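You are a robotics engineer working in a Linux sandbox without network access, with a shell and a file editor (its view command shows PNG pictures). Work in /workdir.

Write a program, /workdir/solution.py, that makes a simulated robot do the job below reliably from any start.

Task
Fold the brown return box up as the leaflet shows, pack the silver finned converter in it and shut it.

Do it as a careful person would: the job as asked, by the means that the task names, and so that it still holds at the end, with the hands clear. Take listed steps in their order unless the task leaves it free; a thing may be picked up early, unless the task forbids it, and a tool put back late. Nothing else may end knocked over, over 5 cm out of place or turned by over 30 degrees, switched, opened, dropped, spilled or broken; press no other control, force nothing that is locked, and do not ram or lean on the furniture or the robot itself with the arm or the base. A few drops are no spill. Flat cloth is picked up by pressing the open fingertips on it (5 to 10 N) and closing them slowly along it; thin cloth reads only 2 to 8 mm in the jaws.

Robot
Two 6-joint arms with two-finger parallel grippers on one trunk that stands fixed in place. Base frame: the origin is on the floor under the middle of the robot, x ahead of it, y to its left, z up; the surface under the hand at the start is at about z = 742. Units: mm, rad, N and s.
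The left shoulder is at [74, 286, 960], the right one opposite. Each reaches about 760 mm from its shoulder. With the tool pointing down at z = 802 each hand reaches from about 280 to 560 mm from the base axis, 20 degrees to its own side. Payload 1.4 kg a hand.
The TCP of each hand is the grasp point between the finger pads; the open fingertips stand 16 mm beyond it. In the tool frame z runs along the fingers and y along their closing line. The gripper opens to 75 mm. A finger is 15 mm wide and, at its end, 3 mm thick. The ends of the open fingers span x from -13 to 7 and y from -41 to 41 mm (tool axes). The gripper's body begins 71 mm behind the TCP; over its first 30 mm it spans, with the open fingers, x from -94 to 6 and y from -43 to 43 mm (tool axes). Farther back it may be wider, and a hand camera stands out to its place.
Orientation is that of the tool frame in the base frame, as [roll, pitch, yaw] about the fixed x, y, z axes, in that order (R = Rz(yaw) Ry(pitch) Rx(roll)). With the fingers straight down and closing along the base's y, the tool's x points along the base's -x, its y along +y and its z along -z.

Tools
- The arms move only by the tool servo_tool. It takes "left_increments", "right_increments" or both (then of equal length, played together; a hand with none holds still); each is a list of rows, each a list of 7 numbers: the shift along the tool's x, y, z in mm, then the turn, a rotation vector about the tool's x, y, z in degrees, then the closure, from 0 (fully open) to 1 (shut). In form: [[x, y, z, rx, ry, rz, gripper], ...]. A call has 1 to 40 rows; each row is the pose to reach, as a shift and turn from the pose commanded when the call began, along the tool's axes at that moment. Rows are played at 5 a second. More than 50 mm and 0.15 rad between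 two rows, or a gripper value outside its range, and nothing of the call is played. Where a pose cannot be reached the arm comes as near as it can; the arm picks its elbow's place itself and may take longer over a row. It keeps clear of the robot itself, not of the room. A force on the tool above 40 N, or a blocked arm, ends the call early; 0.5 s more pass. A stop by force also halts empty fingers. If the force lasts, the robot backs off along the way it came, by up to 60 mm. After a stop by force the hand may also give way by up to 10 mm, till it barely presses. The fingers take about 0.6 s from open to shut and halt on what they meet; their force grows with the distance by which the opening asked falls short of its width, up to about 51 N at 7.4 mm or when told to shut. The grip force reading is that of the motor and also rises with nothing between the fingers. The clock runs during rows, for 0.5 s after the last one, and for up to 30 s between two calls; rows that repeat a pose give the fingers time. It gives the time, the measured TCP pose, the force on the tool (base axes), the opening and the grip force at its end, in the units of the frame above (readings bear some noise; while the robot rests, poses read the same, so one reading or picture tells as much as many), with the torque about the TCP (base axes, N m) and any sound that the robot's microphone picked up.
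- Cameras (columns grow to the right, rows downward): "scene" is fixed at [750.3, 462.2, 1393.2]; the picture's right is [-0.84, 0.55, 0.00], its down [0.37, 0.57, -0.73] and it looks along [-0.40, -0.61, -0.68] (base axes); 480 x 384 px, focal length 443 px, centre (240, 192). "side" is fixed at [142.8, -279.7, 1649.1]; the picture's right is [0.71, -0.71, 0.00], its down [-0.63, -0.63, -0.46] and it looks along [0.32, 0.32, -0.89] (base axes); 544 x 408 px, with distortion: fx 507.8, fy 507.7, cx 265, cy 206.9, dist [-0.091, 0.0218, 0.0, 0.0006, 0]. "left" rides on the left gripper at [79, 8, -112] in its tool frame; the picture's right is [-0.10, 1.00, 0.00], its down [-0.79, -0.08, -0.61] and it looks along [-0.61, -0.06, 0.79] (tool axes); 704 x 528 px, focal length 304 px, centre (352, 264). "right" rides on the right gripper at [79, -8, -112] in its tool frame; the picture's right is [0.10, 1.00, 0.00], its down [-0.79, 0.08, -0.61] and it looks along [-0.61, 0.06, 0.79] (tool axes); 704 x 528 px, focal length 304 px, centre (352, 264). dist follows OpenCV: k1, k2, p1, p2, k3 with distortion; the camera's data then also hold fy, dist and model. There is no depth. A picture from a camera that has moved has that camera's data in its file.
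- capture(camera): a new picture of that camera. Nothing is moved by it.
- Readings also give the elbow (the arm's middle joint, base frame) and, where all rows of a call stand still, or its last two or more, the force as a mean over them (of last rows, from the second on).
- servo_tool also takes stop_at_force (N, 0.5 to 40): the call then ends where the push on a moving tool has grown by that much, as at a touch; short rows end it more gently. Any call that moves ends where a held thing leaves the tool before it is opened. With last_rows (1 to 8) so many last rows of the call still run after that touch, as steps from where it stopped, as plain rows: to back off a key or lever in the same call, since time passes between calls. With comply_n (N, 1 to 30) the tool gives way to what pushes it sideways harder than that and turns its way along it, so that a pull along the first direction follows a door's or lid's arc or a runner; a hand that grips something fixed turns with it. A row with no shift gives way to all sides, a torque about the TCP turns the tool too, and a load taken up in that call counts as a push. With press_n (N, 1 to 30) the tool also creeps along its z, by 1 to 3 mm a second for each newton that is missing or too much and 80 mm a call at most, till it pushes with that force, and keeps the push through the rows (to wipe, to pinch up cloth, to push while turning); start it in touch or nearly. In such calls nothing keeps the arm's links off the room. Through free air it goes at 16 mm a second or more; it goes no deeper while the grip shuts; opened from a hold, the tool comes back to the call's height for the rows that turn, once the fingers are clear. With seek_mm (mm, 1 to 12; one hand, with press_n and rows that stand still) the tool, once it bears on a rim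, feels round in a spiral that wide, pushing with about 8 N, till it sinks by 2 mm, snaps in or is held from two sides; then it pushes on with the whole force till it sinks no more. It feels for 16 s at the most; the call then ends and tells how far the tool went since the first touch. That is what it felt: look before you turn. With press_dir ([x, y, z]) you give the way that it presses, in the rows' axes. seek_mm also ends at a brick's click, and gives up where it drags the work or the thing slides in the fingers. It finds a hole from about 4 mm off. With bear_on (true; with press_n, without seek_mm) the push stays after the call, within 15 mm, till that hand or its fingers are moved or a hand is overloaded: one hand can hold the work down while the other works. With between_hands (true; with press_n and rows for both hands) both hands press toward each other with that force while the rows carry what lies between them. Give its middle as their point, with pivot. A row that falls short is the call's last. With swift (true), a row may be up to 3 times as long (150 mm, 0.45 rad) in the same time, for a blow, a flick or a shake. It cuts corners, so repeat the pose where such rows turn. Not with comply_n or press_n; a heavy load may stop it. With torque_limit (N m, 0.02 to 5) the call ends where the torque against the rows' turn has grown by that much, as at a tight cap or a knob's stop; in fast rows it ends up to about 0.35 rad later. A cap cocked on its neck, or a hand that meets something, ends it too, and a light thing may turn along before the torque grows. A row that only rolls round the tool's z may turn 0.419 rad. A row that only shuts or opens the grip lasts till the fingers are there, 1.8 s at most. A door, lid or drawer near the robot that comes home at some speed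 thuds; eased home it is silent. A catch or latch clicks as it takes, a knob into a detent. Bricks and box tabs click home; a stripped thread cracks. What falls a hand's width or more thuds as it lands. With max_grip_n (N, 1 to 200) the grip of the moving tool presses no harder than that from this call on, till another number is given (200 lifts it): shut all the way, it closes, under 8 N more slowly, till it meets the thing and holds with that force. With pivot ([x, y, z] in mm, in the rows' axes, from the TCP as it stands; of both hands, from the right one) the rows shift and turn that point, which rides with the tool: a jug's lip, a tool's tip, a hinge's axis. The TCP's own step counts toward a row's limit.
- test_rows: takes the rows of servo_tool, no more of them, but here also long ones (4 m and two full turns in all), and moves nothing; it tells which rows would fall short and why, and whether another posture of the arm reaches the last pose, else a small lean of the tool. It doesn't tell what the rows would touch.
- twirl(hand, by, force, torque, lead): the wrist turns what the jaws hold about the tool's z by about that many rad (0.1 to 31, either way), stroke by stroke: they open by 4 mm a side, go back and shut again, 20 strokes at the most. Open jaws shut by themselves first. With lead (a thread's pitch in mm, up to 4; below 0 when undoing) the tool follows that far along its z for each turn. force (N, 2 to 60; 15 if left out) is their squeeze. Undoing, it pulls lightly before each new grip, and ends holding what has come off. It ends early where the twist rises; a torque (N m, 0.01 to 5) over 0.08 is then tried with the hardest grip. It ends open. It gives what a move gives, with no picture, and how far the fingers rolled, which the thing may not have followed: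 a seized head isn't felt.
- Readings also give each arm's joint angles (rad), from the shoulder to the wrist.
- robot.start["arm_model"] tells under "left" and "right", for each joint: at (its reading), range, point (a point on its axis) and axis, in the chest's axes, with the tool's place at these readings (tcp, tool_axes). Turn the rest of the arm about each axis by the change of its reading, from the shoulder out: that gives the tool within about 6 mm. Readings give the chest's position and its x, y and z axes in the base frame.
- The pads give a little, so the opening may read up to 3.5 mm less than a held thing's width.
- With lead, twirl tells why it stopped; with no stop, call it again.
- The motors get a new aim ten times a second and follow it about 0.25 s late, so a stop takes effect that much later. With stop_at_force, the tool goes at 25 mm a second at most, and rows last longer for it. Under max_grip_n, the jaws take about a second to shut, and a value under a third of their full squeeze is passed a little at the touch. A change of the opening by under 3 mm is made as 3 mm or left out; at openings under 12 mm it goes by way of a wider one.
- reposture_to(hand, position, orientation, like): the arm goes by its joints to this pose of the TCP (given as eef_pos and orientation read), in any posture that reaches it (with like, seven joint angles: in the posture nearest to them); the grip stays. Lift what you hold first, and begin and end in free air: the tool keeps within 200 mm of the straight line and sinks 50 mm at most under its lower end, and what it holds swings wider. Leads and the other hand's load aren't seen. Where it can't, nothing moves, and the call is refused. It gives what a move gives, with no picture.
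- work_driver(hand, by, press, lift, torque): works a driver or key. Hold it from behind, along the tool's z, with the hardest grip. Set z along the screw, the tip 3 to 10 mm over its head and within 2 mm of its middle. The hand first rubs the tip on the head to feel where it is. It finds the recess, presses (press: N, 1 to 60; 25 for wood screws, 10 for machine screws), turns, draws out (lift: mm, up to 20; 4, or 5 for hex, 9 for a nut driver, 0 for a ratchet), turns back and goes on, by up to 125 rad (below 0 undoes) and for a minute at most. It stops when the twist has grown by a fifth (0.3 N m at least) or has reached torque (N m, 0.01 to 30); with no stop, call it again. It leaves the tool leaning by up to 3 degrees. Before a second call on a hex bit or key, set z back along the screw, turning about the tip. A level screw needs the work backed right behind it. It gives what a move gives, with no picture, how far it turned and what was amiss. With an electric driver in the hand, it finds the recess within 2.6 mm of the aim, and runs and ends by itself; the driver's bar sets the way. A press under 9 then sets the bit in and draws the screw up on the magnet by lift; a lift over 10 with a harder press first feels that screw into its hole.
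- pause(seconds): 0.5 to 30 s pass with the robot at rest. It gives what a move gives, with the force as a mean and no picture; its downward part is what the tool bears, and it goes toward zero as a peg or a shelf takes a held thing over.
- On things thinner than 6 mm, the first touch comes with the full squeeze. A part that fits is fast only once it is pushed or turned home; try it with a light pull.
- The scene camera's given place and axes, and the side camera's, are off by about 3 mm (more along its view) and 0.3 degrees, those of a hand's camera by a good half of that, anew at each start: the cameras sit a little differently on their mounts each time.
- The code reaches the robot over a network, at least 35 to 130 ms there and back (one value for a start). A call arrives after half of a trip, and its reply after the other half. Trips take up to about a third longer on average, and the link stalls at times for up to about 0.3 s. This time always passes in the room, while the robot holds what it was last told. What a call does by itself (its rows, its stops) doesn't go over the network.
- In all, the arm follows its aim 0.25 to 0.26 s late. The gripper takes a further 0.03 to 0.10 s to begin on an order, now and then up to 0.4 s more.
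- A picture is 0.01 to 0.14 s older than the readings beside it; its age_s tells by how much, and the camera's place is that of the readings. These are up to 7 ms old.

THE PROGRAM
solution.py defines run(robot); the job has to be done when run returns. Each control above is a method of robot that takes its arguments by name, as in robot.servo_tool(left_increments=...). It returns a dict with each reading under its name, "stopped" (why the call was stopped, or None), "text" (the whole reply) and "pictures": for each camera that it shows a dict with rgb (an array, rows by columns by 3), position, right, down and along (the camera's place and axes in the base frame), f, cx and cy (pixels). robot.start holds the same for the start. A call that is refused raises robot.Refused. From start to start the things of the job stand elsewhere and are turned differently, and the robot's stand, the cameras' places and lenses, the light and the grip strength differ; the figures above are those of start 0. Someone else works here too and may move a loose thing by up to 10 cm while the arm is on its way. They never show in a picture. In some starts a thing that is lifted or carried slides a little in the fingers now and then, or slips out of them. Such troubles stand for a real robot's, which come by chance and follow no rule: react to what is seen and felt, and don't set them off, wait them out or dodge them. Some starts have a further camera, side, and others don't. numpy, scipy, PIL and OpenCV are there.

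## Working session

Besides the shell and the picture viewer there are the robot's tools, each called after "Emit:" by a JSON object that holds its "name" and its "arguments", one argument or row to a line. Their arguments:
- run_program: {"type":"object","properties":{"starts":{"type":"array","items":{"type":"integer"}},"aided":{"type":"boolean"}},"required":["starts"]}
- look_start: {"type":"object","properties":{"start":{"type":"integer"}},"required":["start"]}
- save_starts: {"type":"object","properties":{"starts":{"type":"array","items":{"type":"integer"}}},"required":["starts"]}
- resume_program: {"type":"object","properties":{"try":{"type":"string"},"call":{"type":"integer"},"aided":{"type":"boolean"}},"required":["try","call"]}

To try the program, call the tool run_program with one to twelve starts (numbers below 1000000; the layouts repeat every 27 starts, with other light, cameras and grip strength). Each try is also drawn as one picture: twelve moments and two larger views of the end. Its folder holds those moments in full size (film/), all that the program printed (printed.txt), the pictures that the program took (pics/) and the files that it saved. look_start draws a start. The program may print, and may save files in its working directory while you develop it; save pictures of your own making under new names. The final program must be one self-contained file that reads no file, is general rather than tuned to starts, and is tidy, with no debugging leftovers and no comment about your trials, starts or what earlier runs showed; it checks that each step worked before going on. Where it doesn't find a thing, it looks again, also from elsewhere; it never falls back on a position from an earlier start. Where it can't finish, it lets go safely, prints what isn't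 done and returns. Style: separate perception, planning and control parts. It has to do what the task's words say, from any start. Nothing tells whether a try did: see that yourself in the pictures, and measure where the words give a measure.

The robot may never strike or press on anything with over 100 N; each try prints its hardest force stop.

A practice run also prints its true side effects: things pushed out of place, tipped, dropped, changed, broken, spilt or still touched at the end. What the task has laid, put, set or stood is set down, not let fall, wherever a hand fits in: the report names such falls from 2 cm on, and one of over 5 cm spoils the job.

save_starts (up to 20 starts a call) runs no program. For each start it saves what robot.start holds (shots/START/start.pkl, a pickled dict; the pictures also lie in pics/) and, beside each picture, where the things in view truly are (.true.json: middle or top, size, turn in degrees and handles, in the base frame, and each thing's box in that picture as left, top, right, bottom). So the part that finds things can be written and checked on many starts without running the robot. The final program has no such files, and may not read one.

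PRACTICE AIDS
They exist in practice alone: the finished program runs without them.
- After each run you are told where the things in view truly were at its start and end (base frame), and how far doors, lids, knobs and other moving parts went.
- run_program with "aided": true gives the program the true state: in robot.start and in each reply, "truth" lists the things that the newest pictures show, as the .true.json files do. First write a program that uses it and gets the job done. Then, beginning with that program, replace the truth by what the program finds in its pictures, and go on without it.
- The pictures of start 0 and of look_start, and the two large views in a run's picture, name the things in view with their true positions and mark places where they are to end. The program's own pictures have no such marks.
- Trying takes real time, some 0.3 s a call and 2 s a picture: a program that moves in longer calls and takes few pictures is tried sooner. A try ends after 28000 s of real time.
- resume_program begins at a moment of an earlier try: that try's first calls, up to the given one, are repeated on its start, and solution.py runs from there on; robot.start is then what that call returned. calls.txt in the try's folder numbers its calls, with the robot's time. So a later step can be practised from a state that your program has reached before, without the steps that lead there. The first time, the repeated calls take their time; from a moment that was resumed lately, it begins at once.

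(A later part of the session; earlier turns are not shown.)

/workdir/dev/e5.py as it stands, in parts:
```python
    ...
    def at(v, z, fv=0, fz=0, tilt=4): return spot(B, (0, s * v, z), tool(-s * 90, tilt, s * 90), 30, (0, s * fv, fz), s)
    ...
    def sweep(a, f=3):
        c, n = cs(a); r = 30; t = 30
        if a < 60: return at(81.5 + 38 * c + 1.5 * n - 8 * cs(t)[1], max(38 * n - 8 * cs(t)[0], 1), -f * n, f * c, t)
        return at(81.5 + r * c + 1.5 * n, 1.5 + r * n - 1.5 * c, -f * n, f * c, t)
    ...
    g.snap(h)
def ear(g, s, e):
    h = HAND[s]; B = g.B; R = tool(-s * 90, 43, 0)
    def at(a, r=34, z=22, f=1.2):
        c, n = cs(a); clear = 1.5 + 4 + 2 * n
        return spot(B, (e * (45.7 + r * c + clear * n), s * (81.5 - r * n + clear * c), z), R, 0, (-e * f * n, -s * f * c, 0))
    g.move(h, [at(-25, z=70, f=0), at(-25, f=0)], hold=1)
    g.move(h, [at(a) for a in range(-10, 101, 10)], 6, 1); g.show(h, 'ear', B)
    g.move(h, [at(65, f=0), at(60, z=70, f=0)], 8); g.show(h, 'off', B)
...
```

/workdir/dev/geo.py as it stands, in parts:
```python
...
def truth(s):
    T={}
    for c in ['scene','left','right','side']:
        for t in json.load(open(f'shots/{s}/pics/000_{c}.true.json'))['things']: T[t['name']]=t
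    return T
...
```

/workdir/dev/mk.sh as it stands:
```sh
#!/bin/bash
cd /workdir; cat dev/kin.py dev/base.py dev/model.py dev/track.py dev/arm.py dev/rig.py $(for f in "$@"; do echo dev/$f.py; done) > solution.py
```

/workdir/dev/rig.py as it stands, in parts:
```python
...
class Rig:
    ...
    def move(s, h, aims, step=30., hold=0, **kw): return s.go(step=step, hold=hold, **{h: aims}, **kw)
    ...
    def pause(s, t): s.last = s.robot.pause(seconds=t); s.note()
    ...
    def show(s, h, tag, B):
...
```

Emit:
{"name": "run_program", "arguments": {
  "starts": [1],
  "aided": true
}}

```text
start 1: the program ran to its end; ended at 118 s after 35 calls; force stops 0; side effects: pk box is still touched; pk box left side is still touched; picture: runs/015_start1/film.png
truly, at the start (base frame, mm): brown return box middle [386.0, 92.0, 741.0], turned -77.0 degrees; silver finned converter middle [328.0, -132.0, 752.0], turned 17.0 degrees; brown return box inside top [387.0, 93.0, 743.0], turned -77.0 degrees; brown return box left side middle [364.0, 191.0, 741.0], turned to 0.0 degrees (shut 90.0, open 0.0); brown return box left front ear middle [296.0, 175.0, 741.0], turned to -0.0 degrees (shut 90.0, open 0.0); brown return box right front ear middle [340.0, -21.0, 741.0], turned to -0.0 degrees (shut 90.0, open 0.0); brown return box left back ear middle [430.0, 205.0, 741.0], turned to 0.0 degrees (shut 90.0, open 0.0); brown return box front wall middle [319.0, 77.0, 741.0], turned to -0.0 degrees (shut 90.0, open 0.0); brown return box wall top middle [297.0, 73.0, 741.0], turned to -0.0 degrees (shut 90.0, open 0.0); brown return box back wall middle [452.0, 107.0, 741.0], turned to 0.0 degrees (shut 90.0, open 0.0); brown return box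 inner wall middle [276.0, 68.0, 741.0], turned to 0.0 degrees (shut 90.0, open 0.0); brown return box right side middle [408.0, -6.0, 741.0], turned to 0.0 degrees (shut 90.0, open 0.0); brown return box left lid wing middle [497.0, 209.0, 741.0], turned to 0.0 degrees (shut 90.0, open 0.0); brown return box lid middle [514.0, 121.0, 741.0], turned to 0.0 degrees (shut 90.0, open 0.0); burnt fan middle [279.0, -280.0, 754.0], turned -96.0 degrees; tray middle [410.0, -260.0, 754.0], turned -90.0 degrees
truly, at the end (base frame, mm): brown return box middle [387.0, 91.0, 741.0], turned -77.0 degrees; silver finned converter middle [328.0, -132.0, 752.0], turned 17.0 degrees; brown return box inside top [389.0, 91.0, 743.0], turned -77.0 degrees; brown return box left side middle [369.0, 172.0, 761.0], turned to 83.5 degrees (shut 90.0, open 0.0); brown return box right side middle [409.0, -8.0, 742.0], turned to 0.2 degrees (shut 90.0, open 0.0); brown return box left front ear middle [301.0, 158.0, 760.0], turned to -0.9 degrees (shut 90.0, open 0.0); brown return box left back ear middle [435.0, 187.0, 760.0], turned to -0.9 degrees (shut 90.0, open 0.0); brown return box front wall middle [320.0, 76.0, 742.0], turned to 0.0 degrees (shut 90.0, open 0.0); brown return box back wall middle [454.0, 106.0, 741.0], turned to 0.1 degrees (shut 90.0, open 0.0); brown return box right front ear middle [341.0, -22.0, 742.0], turned to 0.0 degrees (shut 90.0, open 0.0); brown return box right back ear middle [475.0, 7.0, 742.0], turned to 0.2 degrees (shut 90.0, open 0.0); brown return box wall top middle [299.0, 71.0, 742.0], turned to -0.0 degrees (shut 90.0, open 0.0); brown return box inner wall middle [277.0, 66.0, 742.0], turned to -0.0 degrees (shut 90.0, open 0.0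); brown return box lid middle [515.0, 119.0, 742.0], turned to -0.1 degrees (shut 90.0, open 0.0); brown return box right lid wing middle [537.0, 32.0, 742.0], turned to -0.0 degrees (shut 90.0, open 0.0); brown return box left lid wing middle [498.0, 208.0, 742.0], turned to -0.0 degrees (shut 90.0, open 0.0)
truly, parts that move: brown return box left side turns from 90 (shut) to 0 (open) degrees: 0 at the start, 0 to 139.4 on the way, 83.5 at the end; brown return box left front ear turns from 90 (shut) to 0 (open) degrees: -0 at the start, -10 to -0 on the way, -0.9 at the end; brown return box right front ear turns from 90 (shut) to 0 (open) degrees: -0 at the start, -0 to -0 on the way, 0 at the end; brown return box left back ear turns from 90 (shut) to 0 (open) degrees: 0 at the start, -10 to 0.1 on the way, -0.9 at the end; brown return box front wall turns from 90 (shut) to 0 (open) degrees: -0 at the start, -0 to -0 on the way, 0 at the end; brown return box wall top turns from 90 (shut) to 0 (open) degrees: -0 at the start, -0 to -0 on the way, -0 at the end; brown return box back wall turns from 90 (shut) to 0 (open) degrees: 0 at the start, 0 to 0.2 on the way, 0.1 at the end; brown return box inner wall turns from 90 (shut) to 0 (open) degrees: 0 at the start, 0 to 0 on the way, -0 at the end
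hold r -4.0 -42.6 3.3 F 0.5 1.0 -23.3 || 386 92 13 0
push l 0.8 116.3 0.1 F 0.1 -13.3 -3.0 || 
lift l 1.4 110.4 18.1 F -0.1 -11.9 1.0 |ls=29| 387 90 12 0
off l 2.2 128.5 0.9 F -0.4 -1.2 -2.3 |ls=9| 
a60 l -0.4 106.3 23.2 F -0.2 -4.2 1.0 |ls=41| 
 off l 2.4 116.0 4.9 F -0.3 -1.0 -1.3 |ls=18| 
 wait l 2.4 115.4 4.0 F -0.2 -0.6 -0.6 || 
a90 l -0.7 87.1 29.0 F -0.0 -3.7 0.0 |ls=75| 
 off l 1.8 108.4 17.7 F -0.1 -0.6 -0.4 |ls=36| 
 wait l 1.6 108.4 17.7 F -0.1 -0.6 -0.5 || 
a120 l -0.8 71.6 29.0 F -0.0 -3.9 -3.0 |ls=105| 
 back105 l -0.6 74.5 29.1 F 0.1 -1.3 0.6 |ls=100| 
 back90 l -0.4 80.2 29.6 F 0.2 -1.2 1.7 |ls=88| 
 off l 0.6 100.3 24.8 F -0.0 -0.3 0.2 |ls=54| 
 wait l 0.5 100.5 24.8 F -0.1 -0.3 0.2 || 
a135 l -0.3 62.2 26.0 F 0.0 -2.9 -3.4 |ls=125| 
 off l 1.4 95.9 27.1 F -0.1 -0.2 0.5 |ls=63| 
 wait l 1.4 96.0 27.2 F -0.1 -0.3 0.4 || 
a150 l 0.4 57.4 23.2 F -0.1 -2.9 -5.7 |ls=135 lfe=-2 lbe=-2| 
 back135 l 0.9 58.2 23.2 F -0.0 -0.1 -0.3 || 
 back120 l 0.9 63.6 27.1 F 0.0 -0.2 0.6 |ls=122 lbe=-1| 
 off l 0.4 90.6 28.8 F -0.1 0.2 1.1 |ls=73| 
 wait l 0.2 90.5 28.6 F -0.1 0.4 1.3 || 
a165 l -0.3 55.7 22.3 F 0.0 -4.3 -10.0 |ls=139 lfe=-10 lbe=-10| 
 off l -0.4 83.2 29.8 F 0.1 0.7 1.0 |ls=86 lfe=-1 lbe=-1| 
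 wait l -0.6 83.3 29.7 F 0.1 0.7 1.0 || 
 wait l -0.6 83.6 29.7 F 0.1 0.6 1.0 |ls=84| 387 91 12 0
 wait l -0.8 84.0 29.8 F 0.1 0.5 1.0 |ls=84| 387 91 13 0
== left_side call 35 t=118
```

```bash
cd /workdir; python3 - <<'E'
s=open('/workdir/dev/e5.py').read()
a=s.index("    a0 = 10\n"); b=s.index("def ear(")
s=s[:a]+'''    for a, t in ((70, 0), (105, 0), (105, 0), (105, 10), (140, 0), (140, 3), (140, 25)):
        g.move(h, [sweep(k) for k in range(10, a, 12)] + [sweep(a)], 10, 1)
        if t: g.pause(t)
        g.show(h, 'a%d %ds' % (a, t), B)
        g.move(h, [sweep(k, 0) for k in range(a - 15, 20, -20)] + [at(124, 5, tilt=30)], 15); g.show(h, ' off', B)
        for w in (3, 10): g.pause(w); print('   wait', g.truth['left side']['now'], end='')
        print()
    for w in (30, 30): g.pause(w); print('   wait', g.truth['left side']['now'], end='')
'''+s[b:]
open('/workdir/dev/e5.py','w').write(s)
E
dev/mk.sh cal e5 main
```

```text
(no output)
```

Emit:
{"name": "run_program", "arguments": {
  "starts": [1],
  "aided": true
}}

```text
start 1: the program ran to its end; ended at 251 s after 43 calls; force stops 0; side effects: pk box is still touched; pk box left side is still touched; picture: runs/016_start1/film.png
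truly, at the start (base frame, mm): brown return box middle [386.0, 92.0, 741.0], turned -77.0 degrees; silver finned converter middle [328.0, -132.0, 752.0], turned 17.0 degrees; brown return box inside top [387.0, 93.0, 743.0], turned -77.0 degrees; brown return box left side middle [364.0, 191.0, 741.0], turned to 0.0 degrees (shut 90.0, open 0.0); brown return box left front ear middle [296.0, 175.0, 741.0], turned to -0.0 degrees (shut 90.0, open 0.0); brown return box right front ear middle [340.0, -21.0, 741.0], turned to -0.0 degrees (shut 90.0, open 0.0); brown return box left back ear middle [430.0, 205.0, 741.0], turned to 0.0 degrees (shut 90.0, open 0.0); brown return box front wall middle [319.0, 77.0, 741.0], turned to -0.0 degrees (shut 90.0, open 0.0); brown return box wall top middle [297.0, 73.0, 741.0], turned to -0.0 degrees (shut 90.0, open 0.0); brown return box back wall middle [452.0, 107.0, 741.0], turned to 0.0 degrees (shut 90.0, open 0.0); brown return box inner wall middle [276.0, 68.0, 741.0], turned to 0.0 degrees (shut 90.0, open 0.0); brown return box right side middle [408.0, -6.0, 741.0], turned to 0.0 degrees (shut 90.0, open 0.0); brown return box left lid wing middle [497.0, 209.0, 741.0], turned to 0.0 degrees (shut 90.0, open 0.0); brown return box lid middle [514.0, 121.0, 741.0], turned to 0.0 degrees (shut 90.0, open 0.0); burnt fan middle [279.0, -280.0, 754.0], turned -96.0 degrees; tray middle [410.0, -260.0, 754.0], turned -90.0 degrees
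truly, at the end (base frame, mm): brown return box middle [387.0, 92.0, 741.0], turned -77.0 degrees; silver finned converter middle [328.0, -132.0, 752.0], turned 17.0 degrees; brown return box inside top [389.0, 92.0, 743.0], turned -77.0 degrees; brown return box left side middle [367.0, 182.0, 757.0], turned to 55.1 degrees (shut 90.0, open 0.0); brown return box right side middle [409.0, -7.0, 742.0], turned to 0.2 degrees (shut 90.0, open 0.0); brown return box left front ear middle [299.0, 167.0, 757.0], turned to -1.2 degrees (shut 90.0, open 0.0); brown return box left back ear middle [433.0, 197.0, 757.0], turned to -1.2 degrees (shut 90.0, open 0.0); brown return box front wall middle [320.0, 77.0, 742.0], turned to 0.0 degrees (shut 90.0, open 0.0); brown return box back wall middle [454.0, 107.0, 741.0], turned to 0.1 degrees (shut 90.0, open 0.0); brown return box right front ear middle [341.0, -21.0, 742.0], turned to 0.0 degrees (shut 90.0, open 0.0); brown return box right back ear middle [475.0, 8.0, 742.0], turned to 0.2 degrees (shut 90.0, open 0.0); brown return box wall top middle [299.0, 72.0, 742.0], turned to -0.0 degrees (shut 90.0, open 0.0); brown return box inner wall middle [277.0, 67.0, 742.0], turned to -0.0 degrees (shut 90.0, open 0.0); brown return box left lid wing middle [498.0, 209.0, 742.0], turned to -0.0 degrees (shut 90.0, open 0.0); brown return box lid middle [515.0, 120.0, 742.0], turned to -0.1 degrees (shut 90.0, open 0.0); brown return box right lid wing middle [537.0, 33.0, 742.0], turned to 0.0 degrees (shut 90.0, open 0.0)
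truly, parts that move: brown return box left side turns from 90 (shut) to 0 (open) degrees: 0 at the start, 0 to 135.2 on the way, 55.1 at the end; brown return box left front ear turns from 90 (shut) to 0 (open) degrees: -0 at the start, -1.9 to -0 on the way, -1.2 at the end; brown return box right front ear turns from 90 (shut) to 0 (open) degrees: -0 at the start, -0 to -0 on the way, 0 at the end; brown return box left back ear turns from 90 (shut) to 0 (open) degrees: 0 at the start, -2 to 0.1 on the way, -1.2 at the end; brown return box front wall turns from 90 (shut) to 0 (open) degrees: -0 at the start, -0 to -0 on the way, 0 at the end; brown return box wall top turns from 90 (shut) to 0 (open) degrees: -0 at the start, -0 to -0 on the way, -0 at the end; brown return box back wall turns from 90 (shut) to 0 (open) degrees: 0 at the start, 0 to 0.1 on the way, 0.1 at the end; brown return box inner wall turns from 90 (shut) to 0 (open) degrees: 0 at the start, 0 to 0 on the way, -0 at the end
hold r -4.6 -42.0 3.1 F 0.4 0.7 -22.9 || 386 92 13 0
push l 0.8 115.6 -0.6 F 0.1 -13.1 -2.2 || 386 91 13 0
lift l 1.6 110.1 19.2 F -0.0 -11.8 -0.0 |ls=31| 387 90 12 0
off l 1.7 128.6 0.7 F -0.2 -1.5 -2.9 |ls=10| 
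a70 0s l -0.7 103.9 24.1 F -0.1 -5.1 0.1 |ls=46| 
 off l 2.2 123.7 7.5 F -0.1 -0.9 -1.3 |ls=20| 
   wait 20.2   wait 20.2
a105 0s l -1.1 79.7 28.6 F -0.2 -3.2 -0.1 |ls=89| 387 91 12 0
 off l 1.0 122.9 7.1 F -0.1 0.1 0.2 |ls=43| 
   wait 43.4   wait 43.4
a105 0s l -0.5 76.7 31.0 F -0.1 -3.1 -1.7 |ls=96| 
 off l 0.4 121.5 6.2 F 0.0 0.6 1.3 |ls=47| 
   wait 47.3   wait 47.3
a105 10s l 1.3 75.5 30.9 F -0.3 -2.5 -0.8 |ls=98| 
 off l 1.1 121.6 6.2 F 0.0 0.3 0.7 |ls=49| 
   wait 48.5   wait 48.1
a140 0s l -0.4 60.1 24.9 F -0.0 -2.5 -3.9 |ls=131| 
 off l 2.2 122.4 7.1 F -0.1 -0.3 -1.4 |ls=49| 
   wait 49.1   wait 48.8
a140 3s l 1.4 58.6 24.1 F -0.2 -1.9 -2.9 |ls=133| 
 off l 2.6 119.3 8.0 F -0.2 1.0 0.8 |ls=56| 
   wait 55.7   wait 55.3
a140 25s l 0.9 55.7 25.6 F 0.0 -1.6 -3.1 |ls=135 lfe=-2 lbe=-2| 
 off l 1.3 119.7 9.1 F -0.1 0.7 -0.2 |ls=56| 
   wait 55.9   wait 55.6
   wait 55.2   wait 55.1== left_side call 43 t=251
```

```bash
cd /workdir; ls dev runs; wc -l dev/*.py
```

```text
dev:
all.py
arm.py
base.py
cal.py
cal0.pkl
cal1.pkl
cal15.pkl
calib1.py
calib2.py
calib3.py
clear.py
e1.py
e2.py
e3.py
e4.py
e5.py
fake.py
geo.py
kin.py
main.py
mk.sh
model.py
mont.py
ortho.npy
rig.py
track.py
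trueposes.json
views.pkl
views2.pkl

runs:
003_start0
004_start0
005_start0
005_start1
005_start15
006_start1
007_start1
008_start1
009_start1
010_start1
011_start1
012_start1
013_start1
014_start1
015_start1
016_start1
    5 dev/all.py
   87 dev/arm.py
   81 dev/base.py
    6 dev/cal.py
   12 dev/calib1.py
   31 dev/calib2.py
   62 dev/calib3.py
   46 dev/clear.py
   15 dev/e1.py
   22 dev/e2.py
   19 dev/e3.py
   22 dev/e4.py
   54 dev/e5.py
   30 dev/fake.py
   31 dev/geo.py
   47 dev/kin.py
   18 dev/main.py
   61 dev/model.py
   11 dev/mont.py
  110 dev/rig.py
  116 dev/track.py
  886 total
```

```bash
cd /workdir; cat dev/kin.py dev/base.py dev/model.py
```

```text
import numpy as np
from scipy.spatial.transform import Rotation as Rot

def rodrigues(k, a):
    K = np.array([[0, -k[2], k[1]], [k[2], 0, -k[0]], [-k[1], k[0], 0]])
    return np.eye(3) + np.sin(a) * K + (1 - np.cos(a)) * K @ K

def rotvec(R):
    w = np.array([R[2, 1] - R[1, 2], R[0, 2] - R[2, 0], R[1, 0] - R[0, 1]]) / 2
    s, c = np.linalg.norm(w), (np.trace(R) - 1) / 2
    if c < -0.9: return Rot.from_matrix(R).as_rotvec()
    return w if s < 1e-9 else w / s * np.arctan2(s, c)

class Chain:
    JOINTS = [0, 1, 3, 4, 5, 6]
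    def __init__(s, start, h):
        m = start['arm_model'][h]; J = s.JOINTS
        C = np.array(start['chest axes']).T; c = np.array(start['chest position'])
        s.at = np.array(m['at'])[J]
        s.lo, s.hi = np.array(m['range'])[J].T
        s.point = np.array(m['point'])[J] @ C.T + c
        ax = np.array(m['axis'])[J] @ C.T
        s.axis = ax / np.linalg.norm(ax, axis=1)[:, None]
        U, _, V = np.linalg.svd(C @ np.array(m['tool_axes']).T)
        s.tool = np.eye(4); s.tool[:3, :3] = U @ V; s.tool[:3, 3] = C @ np.array(m['tcp']) + c
    def frames(s, q):
        R, t = np.eye(3), np.zeros(3); P, A = [], []
        for p, k, a in zip(s.point, s.axis, q - s.at):
            P.append(R @ p + t); A.append(R @ k)
            Q = rodrigues(k, a)
            t = t + R @ (p - Q @ p); R = R @ Q
        T = np.eye(4); T[:3, :3] = R @ s.tool[:3, :3]; T[:3, 3] = R @ s.tool[:3, 3] + t
        return T, np.array(P), np.array(A)
    def fk(s, q): return s.frames(q)[0]
    def jac(s, q):
        T, P, A = s.frames(q)
        return T, np.vstack([np.cross(A, T[:3, 3] - P).T, A.T])
    def ik(s, T, q, margin=0.0, iters=40):
        q = np.array(q, float); W = np.array([1, 1, 1, 200, 200, 200.])
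        for _ in range(iters):
            M, J = s.jac(q)
            e = np.r_[T[:3, 3] - M[:3, 3], rotvec(T[:3, :3] @ M[:3, :3].T)] * W
            if np.linalg.norm(e) < 0.02: break
            J = J * W[:, None]
            d = np.linalg.solve(J.T @ J + 25 * np.eye(6), J.T @ e)
            q = np.clip(q + d / max(1, np.abs(d).max() / 0.4), s.lo + margin, s.hi - margin)
        return q, np.linalg.norm(e)
import numpy as np, cv2, pickle, time
from scipy.spatial.transform import Rotation as Rot
np.set_printoptions(precision=2, suppress=True, linewidth=200)

def pose(R, p):
    T = np.eye(4); T[:3, :3] = R; T[:3, 3] = p
    return T
def rx(a): return Rot.from_euler('x', a, degrees=True).as_matrix()
def ry(a): return Rot.from_euler('y', a, degrees=True).as_matrix()
def rz(a): return Rot.from_euler('z', a, degrees=True).as_matrix()
DOWN = np.diag([-1., 1., -1.])
def read_pose(r, h):
    return pose(Rot.from_euler('xyz', r[h + '_orientation']).as_matrix(), r[h + '_eef_pos'])
def interp(A, B, step=30., turn=0.1):
    w = Rot.from_matrix(A[:3, :3].T @ B[:3, :3]).as_rotvec()
    n = max(1, int(np.ceil(max(np.linalg.norm(B[:3, 3] - A[:3, 3]) / step, np.linalg.norm(w) / turn))))
    return [pose(A[:3, :3] @ Rot.from_rotvec(w * k / n).as_matrix(), A[:3, 3] + (B[:3, 3] - A[:3, 3]) * k / n) for k in range(1, n + 1)]

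class Bot:
    def __init__(s, robot):
        s.r = robot; s.last = robot.start
        s.cmd = {h: read_pose(robot.start, h) for h in ('left', 'right')}
        s.grip = {h: 1 - robot.start[h + '_opening'] / 75. for h in ('left', 'right')}
        s.log = []
        s.chain = {h: Chain(robot.start, h) for h in ('left', 'right')}
        s.q = {h: np.array(robot.start[h + '_joint angles'])[Chain.JOINTS] for h in ('left', 'right')}
    def rows(s, h, poses, grips):
        inv = np.linalg.inv(s.cmd[h]); out = []
        for T, g in zip(poses, grips):
            D = inv @ T
            out.append([*map(float, D[:3, 3]), *map(float, np.degrees(Rot.from_matrix(D[:3, :3]).as_rotvec())), float(np.clip(g, 0, 1))])
        return out
    def play(s, paths, grips=None, **kw):
        n = max(len(p) for p in paths.values())
        paths = {h: list(p) + [p[-1]] * (n - len(p)) for h, p in paths.items()}
        G = {}
        for h in paths:
            q = s.q[h]
            for k, T in enumerate(paths[h]):
                q, e = s.chain[h].ik(T, q, 0.01)
                if e > 0.5: raise RuntimeError('unreachable %s row %d of %d err %.1f q %s p %s' % (h, k, n, e, q, T[:3, 3]))
        for h in paths:
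            g = (grips or {}).get(h, s.grip[h])
            G[h] = [g] * n if np.isscalar(g) else list(g) + [g[-1]] * (n - len(g))
        for i in range(0, n, 40):
            args = {h + '_increments': s.rows(h, paths[h][i:i + 40], G[h][i:i + 40]) for h in paths}
            s.last = s.r.servo_tool(**args, **kw)
            for h in paths:
                s.cmd[h] = paths[h][i:i + 40][-1]; s.grip[h] = G[h][i:i + 40][-1]
            s.log.append(dict(kind='move', cmd={h: T.copy() for h, T in s.cmd.items()}, r={k: v for k, v in s.last.items() if k != 'pictures'}))
            for h in paths: s.q[h] = np.array(s.last[h + '_joint angles'])[Chain.JOINTS]
            for l in s.last['text'].split('\n'):
                if not l.startswith(('time_s', 'left_', 'right_', 'chest', 'left joints', 'right joints')): print('  NOTE', l)
            if s.last['stopped']:
                print('STOPPED', s.last['stopped'])
                for h in paths: s.cmd[h] = read_pose(s.last, h)
                break
        return s.last
    def go(s, step=30., turn=0.1, grips=None, **targets):
        return s.play({h: interp(s.cmd[h], T, step, turn) for h, T in targets.items()}, grips)
    def show(s, h, tag=''):
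        M = read_pose(s.last, h); D = np.linalg.inv(s.cmd[h]) @ M
        print(tag, h, 't=%.1f' % s.last['time_s'], 'pos', M[:3, 3], 'lag', M[:3, 3] - s.cmd[h][:3, 3], 'rot', np.degrees(Rot.from_matrix(D[:3, :3]).as_rotvec()), 'F', s.last[h + '_force'], 'open', s.last[h + '_opening'])
    def snap(s, cam):
        r = s.r.capture(camera=cam)
        s.log.append(dict(kind='pic', cam=cam, cmd={h: T.copy() for h, T in s.cmd.items()}, r=r, last={k: v for k, v in s.last.items() if k != 'pictures'}))
        return r
    def save(s, name='log.pkl'):
        pickle.dump(dict(start=s.r.start, log=s.log), open(name, 'wb'))

def tool(az, tilt, roll=0.):
    return rz(az) @ ry(-tilt) @ rz(roll) @ DOWN

def path_ok(b, h, path, margin=0.05, q=None):
    q = b.q[h] if q is None else q
    for T in path:
        q, e = b.chain[h].ik(T, q, margin)
        if e > 0.5: return False
    return True
def truth_of(r):
    return {t['name'].replace('brown return box', '').strip() or 'box': t for t in r['truth']}
# Box frame: origin under the middle of the base panel, u (x) from the front wall to the back wall, v (y) to the left.
THICK = 3.0
def mirrored(half):
    return half + [(u, -v) for u, v in half[::-1]]
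def flipped(outline):
    return [(u, -v) for u, v in outline[::-1]]
SIDE = [(45.7, 81.5), (45.7, 119.5), (-45.7, 119.5), (-45.7, 81.5)]
FRONT_EAR = [(-45.7, 84.5), (-45.7, 117.5), (-74.0, 117.5), (-94.0, 107.5), (-94.0, 84.5)]
BACK_EAR = [(91.5, 84.5), (91.5, 107.5), (71.3, 117.5), (45.7, 117.5), (45.7, 84.5)]
WING = [(168.7, 77.0), (157.3, 107.0), (127.0, 107.0), (113.9, 100.6), (104.7, 94.3), (98.6, 88.3), (95.2, 83.3), (93.5, 77.0)]
# name: parent, point on the crease, direction of the crease (folding up is positive), outline
PANELS = {
    'base': (None, (0, 0), (1, 0), mirrored([(49, 81.5), (-49, 81.5)])),
    'left side': ('base', (0, 81.5), (1, 0), SIDE),
    'right side': ('base', (0, -81.5), (-1, 0), flipped(SIDE)),
    'left front ear': ('left side', (-45.7, 0), (0, 1), FRONT_EAR),
    'right front ear': ('right side', (-45.7, 0), (0, 1), flipped(FRONT_EAR)),
    'left back ear': ('left side', (45.7, 0), (0, -1), BACK_EAR),
    'right back ear': ('right side', (45.7, 0), (0, -1), flipped(BACK_EAR)),
    'front wall': ('base', (-49, 0), (0, 1), mirrored([(-49, 81.5), (-54, 83), (-87, 83)])),
    'wall top': ('front wall', (-87, 0), (0, 1), mirrored([(-87, 78.5), (-94, 78.5)])),
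    'inner wall': ('wall top', (-94, 0), (0, 1), mirrored([(-94, 78.5), (-129, 75.6), (-129, 62), (-132, 60), (-132, 29), (-129, 27)])),
    'back wall': ('base', (49, 0), (0, -1), mirrored([(87, 81.5), (49, 81.5)])),
    'lid': ('back wall', (87, 0), (0, -1), mirrored([(175.5, 78), (168.7, 78), (168.7, 77), (93.5, 77), (93.5, 78), (87, 78)])),
    'left lid wing': ('lid', (0, 77), (1, 0), WING),
    'right lid wing': ('lid', (0, -77), (-1, 0), flipped(WING)),
    'lid flap': ('lid', (175, 0), (0, -1), mirrored([(205, 60.5), (175, 72.5)])),
}
SLOT = [(-39.7, 26.6), (-44, 26.6), (-44, 62.6), (-39.7, 62.6)]
SLOTS = [SLOT, flipped(SLOT)]
NAMES = list(PANELS)

def panel_frames(angles):
    out = {}
    for name, (parent, at, axis, _) in PANELS.items():
        T = np.eye(4)
        if parent:
            R = rodrigues((*axis, 0), np.radians(angles.get(name, 0.0)))
            p = np.array([*at, THICK / 2])
            T[:3, :3], T[:3, 3] = R, p - R @ p
            T = out[parent] @ T
        out[name] = T
    return out

def apply(T, P):
    return np.asarray(P, float) @ T[:3, :3].T + T[:3, 3]

def outline_samples(step=3.0):
    """Points along every cut edge of the card, on both faces: panel index, point, outward normal, edge id."""
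    rows = []; eid = 0
    for i, name in enumerate(NAMES):
        for poly in [PANELS[name][3]] + (SLOTS if name == 'base' else []):
            poly = np.array(poly, float)
            for a, b in zip(poly, np.roll(poly, -1, 0)):
                L = np.linalg.norm(b - a); t = (b - a) / L; eid += 1
                n = max(1, int((L - 2) / step))
                if L < 2.5: continue
                for s in (np.arange(n) + 0.5) / n * (L - 2) + 1:
                    for z in (0, THICK):
                        rows.append([i, *(a + t * s), z, t[1], -t[0], 0, t[0], t[1], 0, eid])
    return np.array(rows)
```

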